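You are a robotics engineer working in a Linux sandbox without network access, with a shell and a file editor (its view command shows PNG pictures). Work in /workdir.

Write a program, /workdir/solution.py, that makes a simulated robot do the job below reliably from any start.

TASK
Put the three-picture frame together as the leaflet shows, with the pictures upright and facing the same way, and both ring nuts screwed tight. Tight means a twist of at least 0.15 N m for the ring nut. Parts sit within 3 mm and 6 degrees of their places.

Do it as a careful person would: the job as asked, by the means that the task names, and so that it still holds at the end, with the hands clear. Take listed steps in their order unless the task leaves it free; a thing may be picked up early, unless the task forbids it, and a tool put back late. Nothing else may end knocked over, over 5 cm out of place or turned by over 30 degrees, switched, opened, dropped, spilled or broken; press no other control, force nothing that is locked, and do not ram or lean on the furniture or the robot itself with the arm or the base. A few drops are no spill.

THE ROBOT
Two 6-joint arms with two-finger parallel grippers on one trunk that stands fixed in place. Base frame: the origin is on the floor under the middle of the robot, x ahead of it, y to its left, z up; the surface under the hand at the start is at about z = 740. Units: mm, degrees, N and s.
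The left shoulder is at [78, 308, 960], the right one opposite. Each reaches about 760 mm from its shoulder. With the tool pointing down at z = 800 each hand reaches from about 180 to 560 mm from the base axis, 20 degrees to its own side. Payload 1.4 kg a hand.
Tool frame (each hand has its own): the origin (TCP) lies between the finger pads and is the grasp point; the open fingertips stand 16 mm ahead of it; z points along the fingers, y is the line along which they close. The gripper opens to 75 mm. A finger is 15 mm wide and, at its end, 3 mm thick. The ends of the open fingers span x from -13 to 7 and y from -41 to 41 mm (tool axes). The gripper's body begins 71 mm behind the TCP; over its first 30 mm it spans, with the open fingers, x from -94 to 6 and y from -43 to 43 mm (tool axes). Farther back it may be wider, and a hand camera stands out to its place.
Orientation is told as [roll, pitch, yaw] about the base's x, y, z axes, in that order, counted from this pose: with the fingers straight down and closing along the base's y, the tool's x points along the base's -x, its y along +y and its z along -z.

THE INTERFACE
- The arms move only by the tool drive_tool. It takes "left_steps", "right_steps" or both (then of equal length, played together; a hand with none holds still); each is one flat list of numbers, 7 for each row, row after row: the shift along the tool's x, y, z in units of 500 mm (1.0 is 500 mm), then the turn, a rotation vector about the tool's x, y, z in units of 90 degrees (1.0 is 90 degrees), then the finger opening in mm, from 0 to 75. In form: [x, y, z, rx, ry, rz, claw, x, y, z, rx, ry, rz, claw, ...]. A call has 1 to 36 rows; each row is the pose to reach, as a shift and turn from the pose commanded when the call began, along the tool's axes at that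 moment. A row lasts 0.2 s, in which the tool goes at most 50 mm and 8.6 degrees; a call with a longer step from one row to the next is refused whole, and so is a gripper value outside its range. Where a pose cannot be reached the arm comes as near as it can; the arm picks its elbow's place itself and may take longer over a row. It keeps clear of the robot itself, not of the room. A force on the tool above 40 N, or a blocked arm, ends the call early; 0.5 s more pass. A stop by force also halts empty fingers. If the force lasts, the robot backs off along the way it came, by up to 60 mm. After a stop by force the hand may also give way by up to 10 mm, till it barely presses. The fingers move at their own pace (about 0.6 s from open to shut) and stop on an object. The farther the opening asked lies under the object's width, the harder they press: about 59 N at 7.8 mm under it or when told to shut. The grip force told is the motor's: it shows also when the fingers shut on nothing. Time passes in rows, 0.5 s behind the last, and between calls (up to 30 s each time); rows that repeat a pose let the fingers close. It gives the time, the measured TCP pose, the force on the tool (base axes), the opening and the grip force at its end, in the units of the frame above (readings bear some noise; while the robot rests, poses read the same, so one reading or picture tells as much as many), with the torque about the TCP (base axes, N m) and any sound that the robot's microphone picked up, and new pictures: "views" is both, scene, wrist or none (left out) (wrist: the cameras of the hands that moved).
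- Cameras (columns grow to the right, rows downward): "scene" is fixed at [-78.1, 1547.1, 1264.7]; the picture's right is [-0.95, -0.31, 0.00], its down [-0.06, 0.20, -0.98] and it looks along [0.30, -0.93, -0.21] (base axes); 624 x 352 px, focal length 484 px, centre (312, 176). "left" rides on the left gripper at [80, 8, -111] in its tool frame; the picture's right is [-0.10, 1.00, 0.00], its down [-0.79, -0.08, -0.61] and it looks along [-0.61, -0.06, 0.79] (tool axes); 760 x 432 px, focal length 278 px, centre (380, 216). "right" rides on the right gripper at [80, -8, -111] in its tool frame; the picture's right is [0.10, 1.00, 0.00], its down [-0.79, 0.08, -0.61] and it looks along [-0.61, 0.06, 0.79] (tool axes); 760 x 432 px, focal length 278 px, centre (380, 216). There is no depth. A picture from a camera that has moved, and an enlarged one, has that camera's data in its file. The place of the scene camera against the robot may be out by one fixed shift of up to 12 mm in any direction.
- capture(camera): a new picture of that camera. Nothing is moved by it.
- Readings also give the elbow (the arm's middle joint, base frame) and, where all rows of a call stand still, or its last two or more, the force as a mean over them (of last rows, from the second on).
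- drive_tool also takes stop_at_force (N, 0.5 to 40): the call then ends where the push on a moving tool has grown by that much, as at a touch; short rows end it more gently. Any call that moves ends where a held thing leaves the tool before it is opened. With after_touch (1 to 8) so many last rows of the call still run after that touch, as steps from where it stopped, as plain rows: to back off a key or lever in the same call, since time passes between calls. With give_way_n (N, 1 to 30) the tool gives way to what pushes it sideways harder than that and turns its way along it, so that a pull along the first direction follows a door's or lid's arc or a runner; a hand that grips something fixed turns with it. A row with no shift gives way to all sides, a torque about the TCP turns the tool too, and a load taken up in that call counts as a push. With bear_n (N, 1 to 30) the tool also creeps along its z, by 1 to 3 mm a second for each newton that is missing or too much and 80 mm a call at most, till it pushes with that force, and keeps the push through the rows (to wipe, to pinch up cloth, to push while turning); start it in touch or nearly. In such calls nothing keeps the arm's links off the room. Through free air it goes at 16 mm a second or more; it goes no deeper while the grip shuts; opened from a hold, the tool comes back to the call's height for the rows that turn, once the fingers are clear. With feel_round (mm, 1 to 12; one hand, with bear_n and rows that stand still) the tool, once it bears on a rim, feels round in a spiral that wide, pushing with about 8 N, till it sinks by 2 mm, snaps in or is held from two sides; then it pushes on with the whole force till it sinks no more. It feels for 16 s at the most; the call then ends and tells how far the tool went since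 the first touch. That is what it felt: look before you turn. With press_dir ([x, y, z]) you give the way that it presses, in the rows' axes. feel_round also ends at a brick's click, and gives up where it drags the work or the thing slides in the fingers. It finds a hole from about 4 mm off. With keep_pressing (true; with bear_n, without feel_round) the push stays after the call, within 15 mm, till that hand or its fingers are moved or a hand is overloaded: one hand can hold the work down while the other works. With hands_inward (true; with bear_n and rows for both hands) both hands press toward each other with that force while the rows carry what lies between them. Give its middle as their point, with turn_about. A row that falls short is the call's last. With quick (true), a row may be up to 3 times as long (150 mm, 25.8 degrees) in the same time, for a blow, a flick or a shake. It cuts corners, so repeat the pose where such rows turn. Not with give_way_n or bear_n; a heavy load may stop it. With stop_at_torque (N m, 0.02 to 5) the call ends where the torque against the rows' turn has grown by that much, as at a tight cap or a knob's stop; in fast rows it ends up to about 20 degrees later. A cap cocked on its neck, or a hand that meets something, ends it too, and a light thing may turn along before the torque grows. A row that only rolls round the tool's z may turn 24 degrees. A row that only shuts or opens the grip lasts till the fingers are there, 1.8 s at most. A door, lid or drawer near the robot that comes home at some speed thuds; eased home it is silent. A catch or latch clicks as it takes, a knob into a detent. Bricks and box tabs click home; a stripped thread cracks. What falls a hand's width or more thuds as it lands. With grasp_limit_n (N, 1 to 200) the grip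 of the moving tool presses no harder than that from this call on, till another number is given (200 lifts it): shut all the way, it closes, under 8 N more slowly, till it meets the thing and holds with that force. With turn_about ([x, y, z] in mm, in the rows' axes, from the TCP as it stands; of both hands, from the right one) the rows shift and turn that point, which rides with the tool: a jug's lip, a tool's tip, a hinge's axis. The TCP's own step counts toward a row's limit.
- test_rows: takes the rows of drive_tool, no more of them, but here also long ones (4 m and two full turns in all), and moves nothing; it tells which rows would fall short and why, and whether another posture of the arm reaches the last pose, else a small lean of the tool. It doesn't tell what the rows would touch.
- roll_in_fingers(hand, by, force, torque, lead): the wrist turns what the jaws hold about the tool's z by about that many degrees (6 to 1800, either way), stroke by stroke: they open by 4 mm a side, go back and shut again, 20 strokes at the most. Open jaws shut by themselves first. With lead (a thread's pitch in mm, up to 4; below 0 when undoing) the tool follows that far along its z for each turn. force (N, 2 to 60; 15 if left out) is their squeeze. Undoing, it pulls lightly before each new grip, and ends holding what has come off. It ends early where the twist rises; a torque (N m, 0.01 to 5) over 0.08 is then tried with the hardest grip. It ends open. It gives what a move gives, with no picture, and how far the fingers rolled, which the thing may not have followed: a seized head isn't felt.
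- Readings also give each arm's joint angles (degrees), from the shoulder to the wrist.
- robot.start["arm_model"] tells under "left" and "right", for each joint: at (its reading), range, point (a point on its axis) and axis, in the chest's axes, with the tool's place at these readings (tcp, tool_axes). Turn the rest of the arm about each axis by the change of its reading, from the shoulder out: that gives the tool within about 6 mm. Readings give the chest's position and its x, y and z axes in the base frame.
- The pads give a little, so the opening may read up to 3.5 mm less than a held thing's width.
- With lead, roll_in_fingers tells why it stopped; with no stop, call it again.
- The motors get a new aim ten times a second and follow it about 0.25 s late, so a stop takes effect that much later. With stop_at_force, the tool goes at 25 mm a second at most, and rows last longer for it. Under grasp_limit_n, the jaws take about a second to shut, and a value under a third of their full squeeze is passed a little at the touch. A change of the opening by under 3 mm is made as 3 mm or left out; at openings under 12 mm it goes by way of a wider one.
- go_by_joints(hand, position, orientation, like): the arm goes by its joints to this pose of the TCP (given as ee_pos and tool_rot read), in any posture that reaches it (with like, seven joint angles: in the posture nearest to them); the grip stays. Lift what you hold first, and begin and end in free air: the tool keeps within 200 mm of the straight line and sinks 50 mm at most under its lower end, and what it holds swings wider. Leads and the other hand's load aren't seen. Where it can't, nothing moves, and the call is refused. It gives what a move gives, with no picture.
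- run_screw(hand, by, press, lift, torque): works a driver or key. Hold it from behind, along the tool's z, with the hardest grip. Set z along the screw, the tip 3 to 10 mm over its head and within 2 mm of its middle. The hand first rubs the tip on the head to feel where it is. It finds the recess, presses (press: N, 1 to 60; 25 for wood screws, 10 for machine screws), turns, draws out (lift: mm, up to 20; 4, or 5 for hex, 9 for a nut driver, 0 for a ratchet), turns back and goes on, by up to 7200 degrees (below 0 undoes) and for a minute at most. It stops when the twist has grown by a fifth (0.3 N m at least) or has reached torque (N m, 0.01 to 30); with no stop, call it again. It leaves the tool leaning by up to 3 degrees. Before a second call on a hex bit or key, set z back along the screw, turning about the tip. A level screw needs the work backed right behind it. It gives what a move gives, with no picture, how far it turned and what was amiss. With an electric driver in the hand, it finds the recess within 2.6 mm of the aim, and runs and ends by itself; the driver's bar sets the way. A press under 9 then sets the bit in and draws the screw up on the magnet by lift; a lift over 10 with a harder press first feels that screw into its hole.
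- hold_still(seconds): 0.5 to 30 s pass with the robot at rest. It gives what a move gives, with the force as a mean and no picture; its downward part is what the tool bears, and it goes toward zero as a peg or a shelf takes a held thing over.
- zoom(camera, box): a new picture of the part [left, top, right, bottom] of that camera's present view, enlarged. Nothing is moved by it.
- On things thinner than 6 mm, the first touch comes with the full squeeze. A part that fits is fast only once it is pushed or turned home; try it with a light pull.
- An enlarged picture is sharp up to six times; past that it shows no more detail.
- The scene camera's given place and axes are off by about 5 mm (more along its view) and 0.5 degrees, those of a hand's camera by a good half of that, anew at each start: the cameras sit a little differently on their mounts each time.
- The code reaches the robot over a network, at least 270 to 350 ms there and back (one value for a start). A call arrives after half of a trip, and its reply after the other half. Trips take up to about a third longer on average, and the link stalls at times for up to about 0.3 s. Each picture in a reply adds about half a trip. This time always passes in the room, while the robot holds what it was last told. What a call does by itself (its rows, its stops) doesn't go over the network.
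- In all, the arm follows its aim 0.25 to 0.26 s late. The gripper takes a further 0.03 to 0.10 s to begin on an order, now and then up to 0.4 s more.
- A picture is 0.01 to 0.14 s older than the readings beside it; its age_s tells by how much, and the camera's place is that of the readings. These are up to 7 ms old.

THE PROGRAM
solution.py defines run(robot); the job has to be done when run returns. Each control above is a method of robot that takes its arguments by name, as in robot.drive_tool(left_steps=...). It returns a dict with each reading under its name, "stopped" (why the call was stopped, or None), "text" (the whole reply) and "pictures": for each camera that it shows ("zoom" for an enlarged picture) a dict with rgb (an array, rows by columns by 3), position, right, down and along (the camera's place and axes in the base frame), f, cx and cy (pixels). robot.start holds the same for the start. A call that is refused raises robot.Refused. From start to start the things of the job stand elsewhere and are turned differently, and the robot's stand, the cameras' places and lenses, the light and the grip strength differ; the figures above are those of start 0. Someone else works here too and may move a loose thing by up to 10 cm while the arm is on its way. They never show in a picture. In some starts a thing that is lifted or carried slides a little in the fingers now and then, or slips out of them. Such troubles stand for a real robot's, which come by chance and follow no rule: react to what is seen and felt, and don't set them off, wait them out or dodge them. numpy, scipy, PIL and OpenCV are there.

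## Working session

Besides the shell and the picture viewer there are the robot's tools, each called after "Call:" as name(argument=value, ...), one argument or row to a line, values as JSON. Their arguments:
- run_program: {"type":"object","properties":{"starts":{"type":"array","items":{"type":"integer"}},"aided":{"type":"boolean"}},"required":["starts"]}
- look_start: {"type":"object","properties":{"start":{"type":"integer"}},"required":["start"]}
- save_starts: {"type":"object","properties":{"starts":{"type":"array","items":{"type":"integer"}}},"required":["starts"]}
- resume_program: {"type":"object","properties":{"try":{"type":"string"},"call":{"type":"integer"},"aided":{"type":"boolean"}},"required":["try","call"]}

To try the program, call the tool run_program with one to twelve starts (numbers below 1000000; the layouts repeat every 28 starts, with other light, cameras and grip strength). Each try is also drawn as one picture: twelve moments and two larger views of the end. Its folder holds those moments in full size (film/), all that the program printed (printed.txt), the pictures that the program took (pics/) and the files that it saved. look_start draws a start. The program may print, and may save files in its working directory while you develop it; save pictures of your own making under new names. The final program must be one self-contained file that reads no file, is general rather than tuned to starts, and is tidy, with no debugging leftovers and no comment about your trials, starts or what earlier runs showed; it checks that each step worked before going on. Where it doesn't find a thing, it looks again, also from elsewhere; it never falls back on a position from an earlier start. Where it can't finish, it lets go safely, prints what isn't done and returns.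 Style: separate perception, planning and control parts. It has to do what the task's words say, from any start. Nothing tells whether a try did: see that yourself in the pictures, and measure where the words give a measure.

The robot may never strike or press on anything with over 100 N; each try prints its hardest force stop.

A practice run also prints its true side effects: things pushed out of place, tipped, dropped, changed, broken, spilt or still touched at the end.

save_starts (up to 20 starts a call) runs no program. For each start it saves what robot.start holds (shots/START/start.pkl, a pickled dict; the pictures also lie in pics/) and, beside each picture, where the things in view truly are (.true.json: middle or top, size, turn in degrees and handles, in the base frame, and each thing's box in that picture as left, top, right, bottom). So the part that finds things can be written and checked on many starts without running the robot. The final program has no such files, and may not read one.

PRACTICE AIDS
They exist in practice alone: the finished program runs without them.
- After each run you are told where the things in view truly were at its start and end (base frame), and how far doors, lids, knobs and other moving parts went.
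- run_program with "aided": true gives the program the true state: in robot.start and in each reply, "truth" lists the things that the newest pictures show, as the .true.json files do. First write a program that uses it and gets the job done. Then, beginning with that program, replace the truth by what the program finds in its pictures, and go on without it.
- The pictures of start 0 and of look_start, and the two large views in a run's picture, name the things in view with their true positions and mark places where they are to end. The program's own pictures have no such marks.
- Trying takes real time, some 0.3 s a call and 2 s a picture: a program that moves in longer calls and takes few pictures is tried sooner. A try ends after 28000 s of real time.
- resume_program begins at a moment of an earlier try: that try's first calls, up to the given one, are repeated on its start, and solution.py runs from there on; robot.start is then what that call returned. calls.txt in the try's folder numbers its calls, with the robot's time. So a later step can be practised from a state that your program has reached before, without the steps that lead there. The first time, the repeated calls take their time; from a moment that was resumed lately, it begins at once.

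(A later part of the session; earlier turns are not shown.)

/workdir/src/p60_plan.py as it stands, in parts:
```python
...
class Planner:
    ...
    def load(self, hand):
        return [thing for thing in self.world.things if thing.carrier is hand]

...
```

View /workdir/runs/039_start35/film.png

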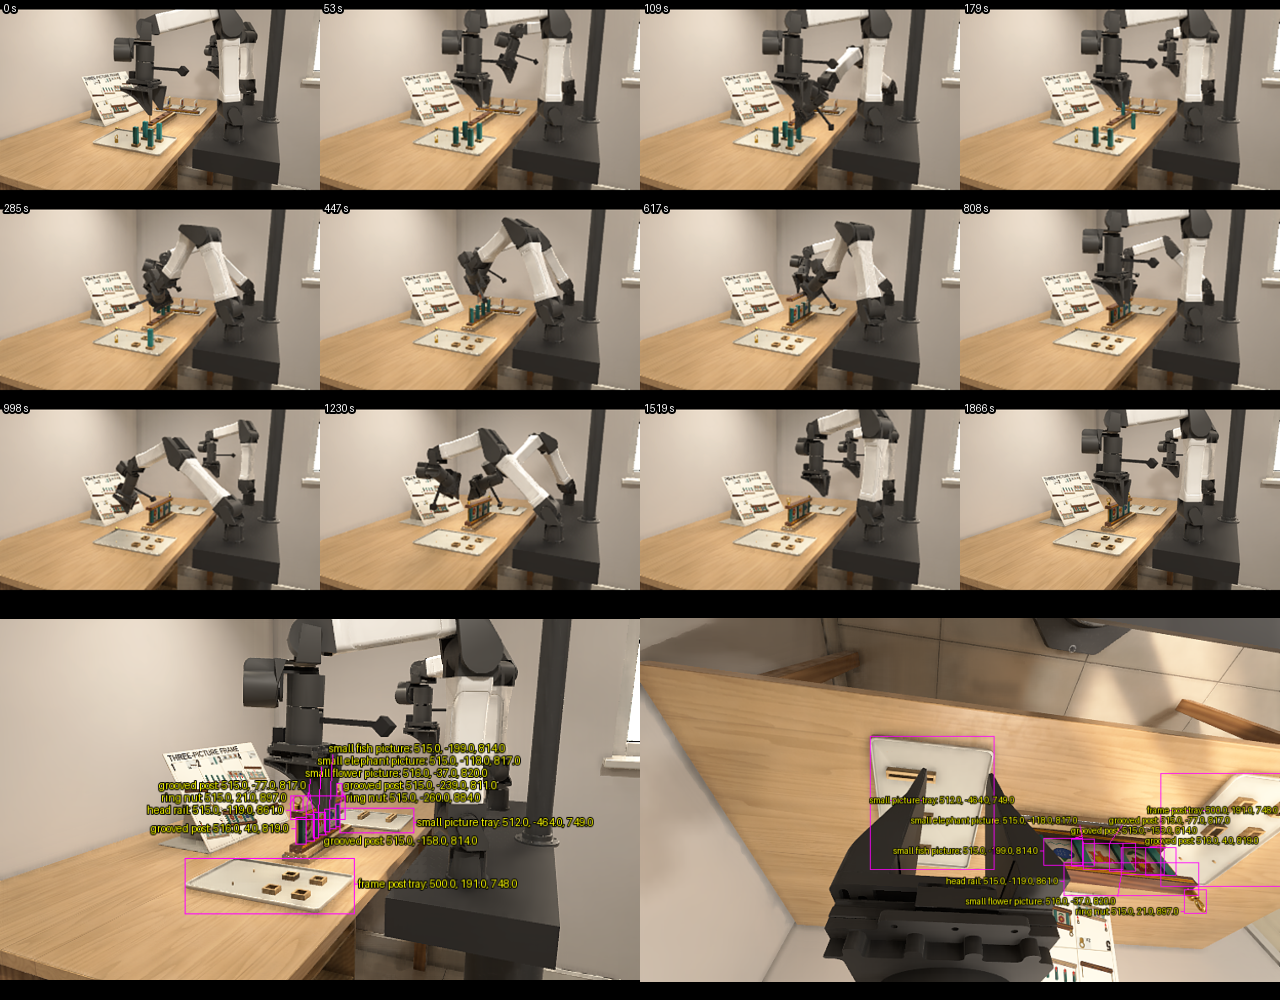

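```bash
cd /workdir && W=170 ./nt 039_start35 | grep -n 'DONE\|TROUBLE\|STOP' ; cat src/p80_skills.py
```

```text
35:DONE c52 t95 finding the parts
49:DONE c80 t140 post 1
69:DONE c127 t224 post 2
89:DONE c174 t307 post 3
109:DONE c222 t386 post 4
130:DONE c266 t456 picture 1
151:DONE c312 t525 picture 2
166:DONE c348 t577 picture 3
183:DONE c415 t680 the head rail
201:DONE c464 t766 putting on the right ring nut
224:DONE c536 t989 running down the right ring nut
293:TROUBLE c645 the ring nut is not seen where it should be
324:TROUBLE c700 the ring nut is not seen where it should be
325:STOP 704 stopped in row 4 (right hand): the held thing left the tool; the commanded pose is now the measured one
326:TROUBLE c705 the right arm was stopped: stopped in row 4 (right hand): the held thing left the tool; the commanded pose is now the measured one
350:TROUBLE c773 no ring nut is to be seen
376:TROUBLE c842 no ring nut is to be seen
401:TROUBLE c910 no ring nut is to be seen
430:TROUBLE c982 no ring nut is to be seen
# ======================================================================================================================
# Control: skills
# ======================================================================================================================

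Lookout = namedtuple("Lookout", "hand joints")
SHUT = 1.5
# Where one try after another is aimed, in units of the tolerance, in case the pictures mislead a little.
DITHER = 1.3 * np.array([(0, 0), (0, 0), (0, 0), (1, 0), (-1, 0), (0, 1), (0, -1), (0, 0)])


def sparing_step(J, miss):
    """The step that mends most of a miss with the fewest joints, since each joint that moves adds its own error."""
    count = J.shape[1]
    masks = lattice(*[(0, 1)] * count)[1:]
    steps = np.array([-np.linalg.solve((J * mask).T @ (J * mask) + 0.05 * np.eye(count), (J * mask).T @ miss) for mask in masks])
    return np.clip(steps[np.argmin(np.linalg.norm(miss + steps @ J.T, axis=1) + 0.3 * masks.sum(1))], -3, 3)


class Worker:
    """Looks at things, takes them, carries them and lowers them into places."""

    def __init__(self, robot):
        self.world = Map()
        self.link, self.planner = Link(robot, self.world), Planner(self.world)
        self.left, self.right = self.hands = tuple(self.world.hands.values())
        self.arms = {hand: Arm(self.link, hand) for hand in self.hands}
        self.eyes = {hand: Eye(self.link, hand) for hand in self.hands}
        self.move, self.home, self.shunned = None, None, []

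    def other(self, hand):
        return self.left if hand is self.right else self.right

    def go(self, hand, q):
        self.arms[hand].follow(self.planner.route(hand, q))

    def park(self, hand):
        q = joints_for(hand.side, shift(260, -430 * SENSE[hand.side], 1000) @ FINGERS_DOWN)
        if np.abs(q - hand.joints).max() > 3:
            self.go(hand, q)

    def calibrate(self, hand):
        """Finds where the camera sits on the hand, from the fingers that it sees."""
        for opening in (30, 48):
            self.arms[hand].set_jaws(opening)
            shot = self.eyes[hand].shoot(apply(hand.pose, [(0, -opening / 2, 5), (0, opening / 2, 5)]))
            self.eyes[hand].fit(shot, hand, finger_shape(hand.opening))

    def look(self, hand, thing, *others, frame=None, margin=10.0):
        """Fits a thing, and others with it, in the closest picture of it (or of the points `frame`) that the camera
        gives from where it is. Tells whether the thing was found, along with one of the others at least."""
        shot = self.eyes[hand].shoot(apply(thing.pose, thing.kind.balls[:, :3]) if frame is None else frame, margin)
        around = [self.eyes[hand].fit(shot, body).found for body in others]
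        return self.eyes[hand].fit(shot, thing).found and (any(around) or not others)

    def look_from(self, lookouts, frames, thing, *others, margin=10.0):
        """The same for several frames from each lookout; a lookout without joint angles is where its hand is."""
        def way(lookout):
            return 0 if lookout.joints is None else np.abs(lookout.joints - lookout.hand.joints).max()

        found = []
        for lookout in sorted(lookouts, key=way):
            if way(lookout) > 3:
                self.go(*lookout)
            found.append(any([self.look(lookout.hand, thing, *others, frame=frame, margin=margin) for frame in frames]))
        return found

    def take(self, hand, thing, grip):
        arm = self.arms[hand]
        self.park(self.other(hand))
        arm.set_jaws(grip.opening, 1)
        self.go(hand, hand.joints_for(thing.pose @ grip.tool @ shift(z=-45)))
        self.shunned.append(thing.pose @ grip.tool)
        if not self.look(hand, thing, margin=15):
            self.world.loosen(thing, spread([3] * 3, [3] * 3))
            if not self.look(hand, thing, margin=25):
                raise Trouble(f"the {thing.kind.name} is not where it was")
        room = min((grip.opening - grip.width) / 2 - 1.5, 3.0)
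        for tries in range(7):
            arm.glide(thing.pose @ grip.tool @ shift(z=-22), pace=8, learn=0.7)
            self.look(hand, thing)
            note('  near', offset(thing.pose @ grip.tool @ shift(z=-22), hand.pose))
            if abs(offset(hand.pose, thing.pose @ grip.tool @ shift(z=-22))[1]) < room + 0.08 * tries:
                break
            arm.glide(thing.pose @ grip.tool @ shift(z=-40), pace=10, learn=0)
        arm.glide(shift(z=-grip.sink) @ thing.pose @ grip.tool, pace=7, learn=0)
        miss, self.home = offset(thing.pose @ grip.tool, hand.pose), thing.pose
        if miss[2] < -4.5:
            note('take', thing.kind.name, hand.side, 'miss', miss)
            raise Trouble(f"the fingers do not get around the {thing.kind.name}")
        for rider in self.world.things:
            if rider.carrier is thing:
                self.world.hand_over(rider, None)
        arm.set_jaws(0, 2)
        note('take', thing.kind.name, hand.side, 'miss', miss, 'width', hand.opening)
        if grip.width == RING_WIDTH and 2.5 < hand.opening < 5:     # the ring has rolled, and is held by its faces
            grip = grip._replace(tool=turn(2, 90) @ grip.tool, width=4.0)
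        if not max(grip.width - 5, SHUT) < hand.opening < grip.width + 1.5:
            raise Trouble(f"the {thing.kind.name} is not in the fingers")
        doubt = spread(2, 1, 2, 5, 8, 5) if thing.kind is NUT else spread(1, 0.3, 1, 0.4, 1.5, 0.4)
        self.world.put(thing, inv(grip.tool @ nudge(miss * (1, 0, 1, 0, 1, 0))), recast(doubt, grip.tool), hand)
        arm.glide(shift(z=25) @ hand.pose, pace=8, learn=0)
        self.check_hold(thing)
        self.shunned.pop()

    def drag(self, nut, grips):
        """Hooks the fingertips into the ring of a lying nut that is hard to grip, and draws it into the open."""
        hand, hook, way = self.planner.best_drag(nut, grips)
        arm = self.arms[hand]
        self.park(self.other(hand))
        arm.set_jaws(0, 1)
        self.go(hand, hand.joints_for(shift(z=35) @ nut.pose @ hook.tool))
        for height in (22, 16, -hook.sink):
            if not self.look(hand, nut, margin=15) and height > 20:
                raise Trouble("the ring nut is not where it was")
            arm.glide(shift(z=height) @ nut.pose @ hook.tool, learn=0.7 * (height > 0))
            note('  hook', height, hand.pose[:3, 3] - (nut.pose @ hook.tool)[:3, 3])
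        arm.glide(pose(way) @ shift(z=-hook.sink) @ nut.pose @ hook.tool, pace=4, learn=0)
        note('  dragged', way, hand.pose[:3, 3] - (nut.pose @ hook.tool)[:3, 3])
        self.world.put(nut, pose(way) @ nut.pose, spread([10] * 3, [30] * 3))
        arm.glide(shift(z=35) @ hand.pose, pace=8, learn=0)
        arm.set_jaws(WIDEST, 1)

    def check_hold(self, thing, *others, lookouts=(), frames=(None,)):
        """Looks at a thing in the fingers, where it may have slid."""
        if thing.carrier.opening < SHUT:
            raise Trouble(f"the {thing.kind.name} has slipped out of the fingers")
        for slide, margin in ((spread(0.3, 0.05, 0.3, 0.1, 0.5, 0.1), 10), (spread(4, 0.3, 4, 1, 8, 1), 25)):
            self.world.loosen(thing, recast(slide, inv(thing.place)))
            found = self.look_from(lookouts or [Lookout(thing.carrier, None)], frames, thing, *others, margin=margin)
            if all(found):
                break
        if not any(found):
            raise Trouble(f"the {thing.kind.name} is not seen where it should be")

    def carry(self, thing, place):
        self.go(thing.carrier, thing.carrier.joints_for(place @ inv(thing.place)))

    def let_go(self, thing, opening, base=None):
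        hand = thing.carrier
        self.world.hand_over(thing, base)
        self.world.loosen(thing, spread([1] * 3, [1] * 3))
        self.arms[hand].set_jaws(opening, 3)
        self.arms[hand].glide(hand.pose @ shift(z=-40), pace=10, learn=0)

    def put_down(self, thing, place, opening):
        hand = thing.carrier
        self.carry(thing, shift(z=20) @ place)
        with suppress(Trouble):
            self.check_hold(thing)
        for depth in (5, 9, 13):
            self.arms[hand].glide(shift(z=-depth) @ place @ inv(thing.place), pace=4, learn=0)
            note('put down', depth, thing.pose[:3, 3] - place[:3, 3])
            if thing.pose[2, 3] - place[2, 3] > 2.5 - depth:
                break
        self.let_go(thing, opening)

    def fetch(self, thing, grips, goals, spots=()):
        """Gets a thing into a hand in such a way that it can be brought to one of the goals."""
        for _ in range(5):
            if thing.carrier is None:
                self.move = move = self.planner.next_move(thing, grips, goals, spots, self.shunned)
                note('move', thing.kind.name, '%.2f' % move.cost, move.hand.side, 'lean %.0f' % (180 - tilt_of(move.grip.tool)), move.grip.width, move.place[:3, 3], move.final)
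                if not np.isfinite(move.cost):
                    break
                self.take(move.hand, thing, move.grip)
            if self.move.final:
                costs = [np.abs(offset(stack([goal])[0], self.move.place)).max() / 300 for goal in goals]
                return self.move._replace(place=self.planner.easiest(thing, self.move.grip, goals, costs))
            turns, spots = np.arange(-30, 31, 10), [spot for spot in spots if np.abs(offset(spot, self.move.place)).max() > 5]
            places = pose(self.move.place[:3, 3]) @ turn(2, turns) @ pose(R=self.move.place[:3, :3])
            self.put_down(thing, self.planner.easiest(thing, self.move.grip, places, np.abs(turns) / 40), self.move.grip.opening)
            self.world.loosen(thing, spread([1] * 3, [2] * 3))
            self.look(self.move.hand, thing)
        raise Trouble(f"no way was found to take the {thing.kind.name}")

    def held(self):
        return next((thing for thing in self.world.things if isinstance(thing.carrier, Hand)), None)

    def caught(self, thing):
        """Whether a held thing is still among others, so that it would drag them along."""
        return self.planner.clearance(thing.pose[None], thing.kind.balls, [thing])[0] < 0

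    def draw_clear(self, hand):
        """Takes a hand straight up, till it is clear of everything along with what it holds."""
        poses = shift(z=np.arange(0.0, 121, 10)) @ hand.pose
        poses = poses[np.minimum.accumulate(np.isfinite(hand.joints_for(poses)).all(1))]
        clear = np.flatnonzero(self.planner.room(hand, hand.joints_for(poses)) > 15) if len(poses) else []
        if len(poses) > 1 and 0 not in clear:
            self.arms[hand].glide(poses[clear[0] if len(clear) else -1], pace=8, learn=0)

    def aim(self, thing, base, place, points, look, within, height=8.0):
        """Hovers a held thing over its pose `place` on `base`, such that a dip of the shoulder brings its `points`
        `within` so many mm (along x and y) of where they are then. `look()` brings the map up to date.
        Returns the degrees of dip for each mm, and the height that the thing hovers at."""
        hand = thing.carrier
        arm, joints = self.arms[hand], [0, 1, 2, 5][:2 + len(points)]

        def misses(q):
            now, lower = (apply(inv(base.pose) @ hand.tool_at(q + dip * np.eye(6)[1]) @ thing.place, points) for dip in (0, 1))
            away = now - apply(place, points)
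            aside = (away - (lower - now) * away[:, 2:] / (lower - now)[:, 2:])[:, :2]
            return np.r_[(aside / within).ravel(), (away[:, 2].min() - height) / 3], (now - lower)[:, 2].mean()

        def askew():
            now = inv(base.pose) @ thing.pose
            return np.abs(offset(place, now)[3:]).max() > 2.5 or np.ptp(apply(now, points)[:, 2]) > 6

        for trims in range(24):
            if trims == 0 or askew():
                arm.glide(*(base.pose @ shift(z=np.array([height + 10, height + 2])) @ place @ inv(thing.place)),
                          about=apply(thing.place, points).mean(0), learn=0.7)
                note('  level', offset(base.pose @ place, thing.pose)[3:], arm.centre)
            else:
                miss = misses(hand.joints)[0]
                J = np.array([misses(hand.joints + 0.1 * np.eye(6)[k])[0] - miss for k in joints]).T / 0.1
                arm.trim(np.eye(6)[joints].T @ sparing_step(J, miss))
            if trims == 0 or trims % 5 == 4 or np.abs(misses(hand.joints)[0]).max() < 1 + 0.06 * trims:
                look()
            miss, sink = misses(hand.joints)
            note('  aim', trims, miss[:-1].reshape(-1, 2).ravel() * np.tile(within, len(points)), 'h %.1f' % (height + 3 * miss[-1]), offset(base.pose @ place, thing.pose)[3:])
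            if np.abs(miss).max() < 1 + 0.06 * trims and not askew():
                return 1 / sink, height + 3 * miss[-1]
        raise Trouble(f"the {thing.kind.name} cannot be brought over its place")

    def peck(self, thing, base, place, points, look, within, depth, tries=0):
        """Aims, and dips to `depth` mm below the place. Returns the degrees of dip for each mm."""
        rate, height = self.aim(thing, base, shift(*DITHER[tries] * within) @ place, points, look, within)
        self.arms[thing.carrier].dip(rate * (height + depth))
        note('  PECK c%d' % CALLS[0], *(apply(inv(base.pose) @ thing.pose, points) - apply(place, points)))
        return rate

    def lower(self, thing, base, places, about=(0, 0, 0), pace=4.0):
        self.arms[thing.carrier].glide(*(base.pose @ stack(places) @ inv(thing.place)), about=apply(thing.place, about), pace=pace, learn=0)
```

```bash
cd /workdir && W=190 ./nt 039_start35 | sed -n 225,330p
```

```text
D v519 l ring nut score 0.76  sup [0.83 0.83 0.82] 49 at 679,82 tilt 11 dz -4 true 17
   drag 0 left 2.44 1.07 0.00 44.68
   drag 0 right inf 1.07 0.00 20.16
   drag 30 left 3.32 0.82 0.30 46.15
   drag 30 right inf 0.82 0.30 20.16
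   drag 60 left inf inf 0.60 20.16
   drag 60 right inf inf 0.60 20.16
   drag 90 left inf 1.69 0.95 20.16
   drag 90 right inf 1.69 0.95 20.16
   drag 120 left inf 1.88 0.55 20.16
   drag 120 right inf 1.88 0.55 20.16
   drag 150 left inf 0.53 0.95 20.16
   drag 150 right inf 0.53 0.95 20.16
   drag 180 left 0.70 1.32 0.00 46.15
   drag 180 right inf 1.32 0.00 20.16
   drag 210 left 0.70 0.60 0.00 46.15
   drag 210 right inf 0.60 0.00 20.16
   drag 240 left 0.82 0.90 0.00 44.68
   drag 240 right inf 0.90 0.00 20.16
   drag 270 left 1.74 0.67 0.00 46.15
   drag 270 right inf 0.67 0.00 20.16
   drag 300 left 1.82 0.78 0.00 44.68
   drag 300 right inf 0.78 0.00 20.16
   drag 330 left 2.82 1.31 0.00 44.68
   drag 330 right inf 1.31 0.00 20.16
  hook 22 [-1.05 1.60 19.90]
  hook 16 [0.48 0.92 18.10]
  hook -1.00 [3.36 -0.02 1.62]
  dragged [-47.63 -27.50 0.00] [-44.06 -26.08 -0.42]
D v528 l ring nut score 0.51  sup [0.82 0.82 0.82] 52 at 637,58 tilt 3 dz -6 true 17
move ring nut 1.33 left lean 67 17.88 [417.45 -129.09 751.14] False
  near [-0.06 -0.23 -0.91 0.23 -0.39 0.24]
take ring nut left miss [0.71 -0.06 0.44 -0.08 -0.27 0.06] width 14.40
put down 5 [2.92 -4.02 0.35]
move ring nut 0.30 right lean 73 24.00 [521.54 12.37 868.08] True
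  near [-2.54 0.51 0.70 -0.06 -0.03 0.10]
take ring nut right miss [-1.82 -0.39 -2.00 -0.02 -0.08 -0.16] width 22.90
  view [1.00 0.07 -0.06] [45.11 -268.90 -90.97] q [46.02 29.67 105.91 -19.69 132.86 18.68]
  level [-0.60 0.16 -0.04] [0.00 -0.06 0.02 -0.26 0.01 -0.12]
  aim 0 [0.68 -2.89] h 8.6 [-0.47 -0.69 0.26]
  aim 1 [-0.38 -1.57] h 5.6 [-0.64 -0.55 0.52]
  aim 2 [0.59 -0.79] h 7.6 [-0.60 -0.50 0.47]
  aim 3 [0.13 0.16] h 7.6 [-0.67 -0.78 0.57]
  PECK c592 [0.72 0.55 -1.72]
  nut at [0.23 0.75 -1.23 -1.21 -0.96 0.48]
  nut at [0.43 0.63 -1.32 -1.16 -1.27 0.40]
  nut at [0.49 0.54 -1.47 -1.14 -1.48 0.36]
  nut at [0.54 0.47 -1.58 -1.13 -1.67 0.32]
  level [-1.00 1.76 0.47] [0.07 -0.29 -0.30 -1.00 0.41 -0.12]
  aim 0 [-3.87 -0.80] h -1.9 [0.03 0.10 0.91]
  aim 1 [-0.05 -2.71] h 5.9 [0.22 -0.33 0.51]
  aim 2 [-0.38 -2.58] h 6.1 [0.06 -0.16 0.45]
  aim 3 [-0.69 -2.63] h 6.2 [-0.06 -0.15 0.45]
  aim 4 [-1.27 -2.46] h 4.9 [0.95 0.50 -0.26]
  aim 5 [-1.96 -2.72] h 5.5 [0.62 0.88 -0.37]
  aim 6 [-2.25 -1.91] h 5.4 [0.06 1.08 -0.36]
  aim 7 [-1.27 -1.58] h 5.7 [-0.36 1.43 -0.27]
  aim 8 [-0.27 0.92] h 8.6 [-0.06 1.36 0.10]
  aim 9 [-1.81 2.93] h 6.9 [1.42 1.11 -0.04]
  aim 10 [-0.88 2.48] h 6.6 [1.44 1.31 0.21]
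  aim 11 [-0.82 0.41] h 9.6 [3.10 1.85 -0.93]
  level [0.61 0.32 0.17] [-0.01 -0.24 -0.31 -1.00 0.71 0.11]
  aim 12 [-2.29 0.85] h 8.9 [0.61 0.32 0.17]
  aim 13 [-0.88 -3.10] h 7.0 [1.26 0.75 -0.89]
  aim 14 [-0.57 -2.76] h 5.6 [1.02 1.19 -0.84]
  aim 15 [-0.86 -1.86] h 6.4 [0.90 1.34 -0.94]
  aim 16 [-1.62 -2.07] h 5.8 [0.27 1.68 -1.02]
  aim 17 [-1.82 -1.82] h 5.5 [-0.07 2.31 -0.88]
TROUBLE c645 the ring nut is not seen where it should be
  view [0.98 0.13 -0.11] [-10.78 -283.04 -51.85] q [46.82 32.82 96.86 -5.09 132.54 13.80]
  level [-0.59 0.30 0.23] [0.02 -0.27 -0.08 -1.00 0.34 1.00]
  aim 0 [-2.09 -5.95] h 10.4 [-0.94 0.66 -0.08]
  aim 1 [-1.76 -3.91] h 7.8 [-2.34 0.83 0.15]
  aim 2 [-0.96 -2.55] h 6.2 [-3.31 1.15 0.50]
  level [-2.04 0.28 0.12] [0.01 -0.37 0.01 -1.00 -0.80 1.00]
  aim 3 [-1.85 -3.40] h 8.3 [-2.04 0.28 0.12]
  aim 4 [-1.69 -4.61] h 6.5 [-3.17 0.77 0.80]
  level [-2.05 0.40 0.15] [0.01 -0.33 -0.14 -1.00 -0.70 1.00]
  aim 5 [-2.34 -4.85] h 7.7 [-2.05 0.40 0.15]
  aim 6 [-1.84 -4.02] h 6.6 [-3.32 0.92 0.54]
  level [-2.12 0.75 0.73] [0.04 -0.58 -0.07 -1.00 -0.70 1.00]
  aim 7 [-2.40 -2.58] h 5.0 [-2.12 0.75 0.73]
  aim 8 [-0.61 0.87] h 13.0 [-1.77 0.37 1.36]
  aim 9 [-2.13 2.55] h 10.8 [-0.45 1.21 1.05]
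  aim 10 [-2.05 2.32] h 9.1 [-1.05 1.52 1.40]
  aim 11 [-0.72 1.31] h 9.2 [-1.41 1.38 1.37]
  aim 12 [-0.33 1.04] h 8.0 [0.90 1.17 1.91]
  aim 13 [-0.78 -3.01] h 7.8 [0.63 2.53 0.83]
  level [1.77 0.27 -0.75] [-0.15 -0.12 -0.16 -0.70 0.70 0.44]
  aim 14 [2.85 3.74] h 4.5 [4.79 -7.87 3.62]
  level [2.92 -0.18 -0.90] [-0.15 -0.18 -0.58 -0.14 0.89 -0.12]
  aim 15 [-0.06 6.36] h 6.5 [2.92 -0.18 -0.90]
  level [2.01 -0.03 -0.28] [-0.15 -0.44 -0.40 0.06 1.00 -0.68]
  aim 16 [-0.03 5.40] h 6.9 [2.01 -0.03 -0.28]
  aim 17 [1.52 3.71] h 9.4 [3.23 0.10 -0.49]
  level [1.11 0.45 0.51] [-0.09 -0.37 -0.42 0.33 1.00 -1.00]
  aim 18 [-1.41 2.34] h 8.1 [1.11 0.45 0.51]
  aim 19 [4.01 -1.16] h 7.0 [3.72 -4.64 3.21]
  level [1.22 0.30 -0.40] [-0.03 -0.22 -0.79 0.77 1.00 -1.00]
TROUBLE c700 the ring nut is not seen where it should be
STOP 704 stopped in row 4 (right hand): the held thing left the tool; the commanded pose is now the measured one
TROUBLE c705 the right arm was stopped: stopped in row 4 (right hand): the held thing left the tool; the commanded pose is now the measured one
ORIENT left False 0.91/41 0.55/37 0.61/8 0.58/5 0.00/0 0.00/0
ORIENT left False 0.91/41 0.55/37 0.61/8 0.58/5 0.00/0 0.00/0
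D v740 l leaflet score 0.70  sup [0.99] 14 at 850,-170 tilt 3 dz -1 
D v741 l tray score 0.69  sup [0.99] 32 at 500,180 tilt 1 dz -8 true 11
```

```bash
cd /workdir && grep -n 'THREAD_START\|ROD_TOP\|HEAD_TOP *=' src/p30_parts.py | head; cat src/dev_truth.py | head -80; python3 - <<'P'
import pickle, numpy as np
L=pickle.load(open('runs/039_start35/log.pkl','rb'))
print(len(L), L[590].keys())
for i in range(585,612):
    e=L[i]
    print(i, {k:(np.round(v,1).tolist() if isinstance(v,(list,np.ndarray,tuple)) and k not in ('truth',) and len(np.shape(v))==1 else (v if isinstance(v,(int,float,str)) else '..')) for k,v in e.items()})
P
```

```text
12:ROD_TOP = 96.0
13:HEAD_SEAT, HEAD_TOP = 70.8, 86.8
14:THREAD_START = 91.2
55:        shape.solid((-1.8, s * ROD - 1.8, 0), (1.8, s * ROD + 1.8, ROD_TOP))
143:FOOT = Kind("foot rail", foot_shape(), [((-17, -150, -20), (17, 150, 0))] + [((-2.2, y - 2.2, 0), (2.2, y + 2.2, ROD_TOP)) for y in (-ROD, ROD)])
LOG = []
_send = Arm.send
def send_logged(self, poses, jaws=None, **options):
    r = _send(self, poses, jaws, **options); s = self.side
    LOG.append(dict(call=CALLS[0], side=s, cmd=self.commanded.copy(), q=self.hand.reading.copy(), F=r[s + '_force'], M=r[s + '_moment'], w=r[s + '_grip_width'], g=r[s + '_gripper_force'], t=r['time']))
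    return r
Arm.send = send_logged
_dump = dump
def dump():
    _dump(); pickle.dump(LOG, open('log.pkl', 'wb'))
np.set_printoptions(formatter={'float_kind': lambda x: '%.2f' % x})
def note(*a): NOTES.append(' '.join('%.2f' % x if isinstance(x, float) else str(x) for x in a))
def truth_survey(w):
    seen = {}
    for h in w.hands: w.park(h); w.calibrate(h)
    for h in w.hands:
        for x, y in ((450, 260), (520, 60)):
            w.go(h, w.planner.viewpoint(h, np.array([x, -SENSE[h.side] * y, 750.]), 400, room=150)); w.eyes[h].shoot()
            for t in TRUTH['last']: seen[t['name'], tuple(t['centre'])] = t
        w.park(h)
    W = w.world; w.posts, w.nuts, w.cards, w.trays = [], [], {}, []
    for (n, c), t in seen.items():
        if n == 'foot rail': w.foot = W.add(FOOT, shift(c[0], c[1], RAIL_TOP), spread(2, 2, .3, .1, .1, .5))
        flat = spread(2, 2, .3, .3, .3, 3)
        if n == 'grooved post': w.posts.append(W.add(POST, true_pose(t, POST), flat)); W.add(COLLAR, np.eye(4), 1e-4 * np.eye(6), w.posts[-1])
        if n.endswith('picture'): w.cards[n.split()[1]] = o = W.add(CARD, true_pose(t, CARD), flat); W.add(STAND, np.eye(4), 1e-4 * np.eye(6), o)
        if n == 'head rail': w.head = W.add(HEAD, true_pose(t, HEAD) @ turn(2, 0), flat)
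        if n == 'ring nut': w.nuts.append(W.add(NUT, true_pose(t, NUT, -1) @ turn(2, 180), spread([2] * 3, [4] * 3)))
        if n.endswith('tray'): w.trays.append(W.add(TRAY, shift(c[0], c[1], TABLE) @ turn(2, t['yaw'] + 90), np.eye(6)))
        if n == 'frame post tray':
            for y in (-40, 50): W.add(PEG, shift(70, y, 5), np.eye(6), w.trays[-1])
        if n == 'picture frame leaflet': W.add(Kind('leaflet', None, [((-70, -215, 0), (70, 215, 270))]), shift(c[0], c[1], TABLE) @ turn(2, t['yaw'] + 90), np.eye(6))
def truth_of(name, near):
    c = [t for t in TRUTH.get('last', []) if t['name'] == name]
    t = min(c, key=lambda t: np.linalg.norm(np.array(t['centre']) - near)) if c else None
    return t and (t['centre'], t['yaw'], t['tilt'])
import copy
class _P(pickle.Pickler):
    def persistent_id(self, o):
        if isinstance(o, Kind): return ('kind', o.name, o.bounds)
        if o is ROBOT[0]: return ('robot',)
        if isinstance(o, type) and globals().get(o.__name__) is o: return ('class', o.__name__)
class _U(pickle.Unpickler):
    def persistent_load(self, p):
        if p[0] == 'robot': return ROBOT[0]
        if p[0] == 'class': return globals()[p[1]]
        return next((k for k in globals().values() if isinstance(k, Kind) and k.name == p[1]), None) or Kind(p[1], None, p[2])
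ROBOT = [None]
def checkpoint(w, name):
    ROBOT[0] = w.link.robot; note('CHECKPOINT', name, 'call', CALLS[0])
    with open(name + '.pkl', 'wb') as f: _P(f).dump((w, CALLS[0]))
def restore(robot, blob):
    import io, base64, zlib
    ROBOT[0] = robot; w, CALLS[0] = _U(io.BytesIO(zlib.decompress(base64.b64decode(blob)))).load(); return w
SCORE = [0]
NAMES = {'foot rail': 'foot rail', 'leaflet': 'leaflet', 'tray': 'tray', 'head rail': 'head rail', 'post': 'grooved post', 'picture': ' picture', 'ring nut': 'ring nut'}
def note_discovery(hand, kind, shot, ground, fit, fits, seen, blockers):
    shot.jpg = cv2.imencode('.jpg', shot.rgb[..., ::-1], [1, 97, cv2.IMWRITE_JPEG_SAMPLING_FACTOR, cv2.IMWRITE_JPEG_SAMPLING_FACTOR_444])[1]
    VIEWS.append(dict(jpg=shot.jpg, f=shot.f, cx=shot.centre[0] + .5, cy=shot.centre[1] + .5, name=kind.name, side=hand.side, expected=inv(hand.camera) @ ground @ CLUES[kind].rests[0], doubt=np.eye(6), blockers=blockers,
                      seen=fit.seen, support=fit.support, found=True, opening=hand.opening, camera=hand.camera, reading=hand.reading.copy(), call=CALLS[0], ground=ground))
    tr = [t for t in TRUTH.get('last', []) if t['name'].endswith(NAMES[kind.name])]
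    t = min(tr, key=lambda t: np.hypot(*(ground[:2, 3] - t['centre'][:2]))) if tr else None
    note('D v%d' % (len(VIEWS) - 1), hand.side[0], kind.name, 'score %.2f' % SCORE[0], '' if fit.found else 'LOST', 'sup', np.sort([f.support for f in fits])[::-1][:3], fit.pieces, 'at %d,%d' % tuple(ground[:2, 3]),
         'tilt %.0f' % tilt_of(seen), 'dz %.0f' % (seen[2, 3] - ground[2, 3]), 'true %.0f' % np.hypot(*(ground[:2, 3] - t['centre'][:2])) if t else '')
ALL = {}
_call2 = Link.call
def call_truth(self, control, **k):
    r = _call2(self, control, **k)
    for t in r.get('truth') or []: ALL[t['name'], tuple(t['centre'])] = t
    return r
Link.call = call_truth
def report(w):
    for th in w.world.things:
        if th.kind.name in NAMES:
            c = apply(th.pose, th.kind.middle); tr = [t for t in ALL.values() if t['name'].endswith(NAMES[th.kind.name])]
            t = min(tr, key=lambda t: np.hypot(*(c[:2] - t['centre'][:2]))) if tr else None
            if t: note('R', th.kind.name, c - t['centre'], 'yaw %.0f' % wrap(yaw_of(th.pose) - t['yaw'] - 90, 180), 'tilt %.0f/%d' % (tilt_of(th.pose), t['tilt']), t['name'][:14] if th.kind is CARD else '', '%.0f' % th.hue if th.kind is CARD else '')
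            else: note('R', th.kind.name, c, yaw_of(th.pose))
    note('R missing', [k.name for k in w.missing()])Traceback (most recent call last):
  File "<stdin>", line 3, in <module>
IndexError: list index out of range
```

```bash
cd /workdir && cat src/dev_base.py; python3 - <<'P'
import pickle, numpy as np
np.set_printoptions(precision=1,suppress=True,linewidth=200)
L=pickle.load(open('runs/039_start35/log.pkl','rb'))
for e in L:
    if 585<=e['call']<=625: print(e['call'], e['side'], 't%.0f'%e['t'], e['cmd'][:3,3] if np.ndim(e['cmd'])==2 else e['cmd'], 'q',e['q'], 'F',np.array(e['F']), 'M', np.array(e['M']).round(2), e['w'])
P
sed -n 585,625p runs/039_start35/calls.txt | cut -c1-200
```

```text
import pickle, traceback, time
np.set_printoptions(precision=2, suppress=True, linewidth=200)
VIEWS = []; NOTES = []
def note(*a):
    NOTES.append(' '.join(str(x) for x in a))
_fit = Eye.fit
def fit_logged(self, shot, body, shape=None, *a, **k):
    seen, _, doubt = self.world.expect(body, self.hand); bl = self.world.blockers(self.hand, body); t0 = time.process_time()
    f = _fit(self, shot, body, shape, *a, **k)
    name = 'fingers' if isinstance(body, Hand) else body.kind.name
    if not hasattr(shot, 'jpg'): shot.jpg = cv2.imencode('.jpg', shot.rgb[..., ::-1], [1, 97, cv2.IMWRITE_JPEG_SAMPLING_FACTOR, cv2.IMWRITE_JPEG_SAMPLING_FACTOR_444])[1]
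    VIEWS.append(dict(jpg=shot.jpg, f=shot.f, cx=shot.centre[0] + .5, cy=shot.centre[1] + .5, name=name, side=self.hand.side, expected=seen, doubt=doubt, blockers=bl,
                      seen=f.seen, support=f.support, found=f.found, opening=self.hand.opening, camera=self.hand.camera, reading=self.hand.reading.copy(), call=CALLS[0]))
    note('  v%d' % (len(VIEWS) - 1), self.hand.side[0], name, 'z%.1f' % (shot.f / 278), 'sup %.2f' % f.support, f.pieces, '' if f.found else 'LOST', offset(seen, f.seen), 'sd', np.sqrt(np.diag(doubt)).round(1), '%.1fs' % (time.process_time() - t0))
    return f
Eye.fit = fit_logged
CALLS = [0]; TRUTH = {}
_call = Link.call
def call_logged(self, control, **k):
    CALLS[0] += 1
    r = _call(self, control, **k)
    if r.get('truth'): TRUTH['last'] = r['truth']
    if r.get('stopped'): note('STOP', CALLS[0], r['stopped'][:110])
    for key in r:
        if not key.startswith(('left_', 'right_', 'chest', 'time', 'text', 'head pan', 'truth', 'pictures', 'stopped')) and 'allow' not in key and key != 'taken' and control != 'zoom': note('KEY', CALLS[0], key, str(r[key])[:150])
    return r
Link.call = call_logged
def dump():
    pickle.dump(VIEWS, open('views.pkl', 'wb')); open('notes.txt', 'w').write('\n'.join(NOTES) + '\n')
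def truths(robot):
    T = {}
    for t in robot.start['truth']: T.setdefault(t['name'], []).append(t)
    return T
def true_pose(t, kind, sign=1):
    return pose(t['centre']) @ turn(2, t['yaw'] + 90) @ turn(1, sign * t['tilt']) @ pose(-kind.middle)
587 right t1096 [500.6  16.1 905.8] q [ 46.3  32.2 107.  -23.3 132.8  18.6] F [-0.7  0.1  1.8] M [-0.  0. -0.] 22.9
588 right t1099 [500.7  16.5 911.1] q [ 46.3  32.2 106.4 -22.6 132.8  18.7] F [ 0.1  0.  -0.3] M [-0. -0.  0.] 22.9
589 right t1101 [502.6  19.1 915.4] q [ 46.5  32.2 106.3 -22.6 132.9  18.7] F [-0.7 -2.6 -0.8] M [ 0. -0.  0.] 22.9
592 right t1104 [503.   15.8 897.8] q [ 46.3  33.3 106.3 -23.1 132.9  18.6] F [ 0.1 -0.3  2.1] M [0.  0.1 0. ] 22.9
595 right t1107 [503.7  16.4 898.7] q [ 46.3  33.4 106.4 -23.2 132.9  18.6] F [-1.6 -1.2  0.5] M [-0.1  0.   0. ] 22.9
598 right t1109 [503.8  16.4 898.5] q [ 46.3  33.4 106.3 -23.2 132.9  18.6] F [-2.  -1.8  1.4] M [-0.  0.  0.] 22.9
601 right t1112 [503.9  16.5 898.4] q [ 46.3  33.4 106.3 -23.2 132.9  18.6] F [-1.6 -2.   1. ] M [ 0.  0. -0.] 22.9
604 right t1115 [507.1  16.3 931.7] q [ 45.7  31.7 104.9 -16.  131.   21.3] F [-0.9 -0.9 -5.2] M [ 0.  -0.1  0. ] 22.8
605 right t1117 [505.5  12.1 912.3] q [ 45.7  31.8 105.1 -16.3 131.1  21.3] F [0.7 0.  1.6] M [-0.1  0.1  0. ] 22.8
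610 right t1123 [503.1  16.7 914.1] q [ 45.6  31.5 104.1 -15.5 131.2  21. ] F [ 0.6 -1.1  2. ] M [-0.1  0.   0.1] 22.8
611 right t1126 [502.8  18.  919.4] q [ 45.6  31.5 103.8 -14.9 131.3  21.2] F [1.4 0.9 1.5] M [-0.1  0.1  0.1] 22.8
612 right t1128 [502.6  18.9 920.1] q [ 45.7  31.5 103.8 -14.8 131.4  21.1] F [1.1 1.  0.3] M [-0.1  0.1  0. ] 22.8
613 right t1131 [502.4  19.8 914.9] q [ 45.8  31.5 103.5 -14.3 131.2  20.8] F [ 1.1 -1.   1.7] M [-0.1  0.1  0. ] 22.8
616 right t1135 [503.  21. 922.] q [ 45.8  31.5 103.  -13.2 131.3  21. ] F [ 1.2 -0.4 -1.1] M [-0.1  0.1 -0. ] 22.7
617 right t1138 [502.8  21.2 916. ] q [ 46.   31.8 102.4 -12.4 131.6  20.8] F [-2.8 -5.1 -0.1] M [-0.1 -0.1  0. ] 22.7
618 right t1140 [503.   22.5 915.8] q [ 45.9  32.  101.5 -11.4 131.4  20.6] F [1.3 1.7 1.5] M [-0.2  0.1 -0. ] 22.7
619 right t1143 [505.4  19.9 921.7] q [ 45.9  32.  100.9 -11.1 131.   20.5] F [ 1.6  1.8 -1.4] M [-0.1 -0.1  0. ] 22.7
620 right t1146 [503.7  20.9 921.2] q [ 46.1  32.1 100.8 -10.7 131.2  20.6] F [1.7 1.2 0.4] M [-0.3  0.1  0. ] 22.7
625 right t1152 [505.6  20.6 923.2] q [ 45.9  32.  100.8 -10.7 130.7  20.4] F [ 0.2 -0.2 -1.7] M [-0.1  0.   0.1] 22.7
585 1092.2 s zoom
586 1092.7 s zoom
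587 1095.9 s drive_tool
588 1098.6 s drive_tool
589 1101.2 s drive_tool
590 1101.5 s zoom
591 1102.2 s zoom
592 1103.8 s drive_tool
593 1104.1 s zoom
594 1104.9 s zoom
595 1106.6 s drive_tool
596 1106.9 s zoom
597 1107.7 s zoom
598 1109.3 s drive_tool
599 1109.6 s zoom
600 1110.4 s zoom
601 1112.0 s drive_tool
602 1112.3 s zoom
603 1113.0 s zoom
604 1115.3 s drive_tool
605 1117.3 s drive_tool
606 1117.6 s zoom
607 1118.3 s zoom
608 1118.9 s zoom
609 1119.7 s zoom
610 1122.9 s drive_tool
611 1125.5 s drive_tool
612 1128.2 s drive_tool
613 1130.8 s drive_tool
614 1131.1 s zoom
615 1131.9 s zoom
616 1135.0 s drive_tool
617 1137.8 s drive_tool
618 1140.4 s drive_tool
619 1143.0 s drive_tool
620 1145.7 s drive_tool
621 1146.0 s zoom
622 1146.8 s zoom
623 1147.5 s zoom
624 1148.4 s zoom
625 1151.6 s drive_tool
```

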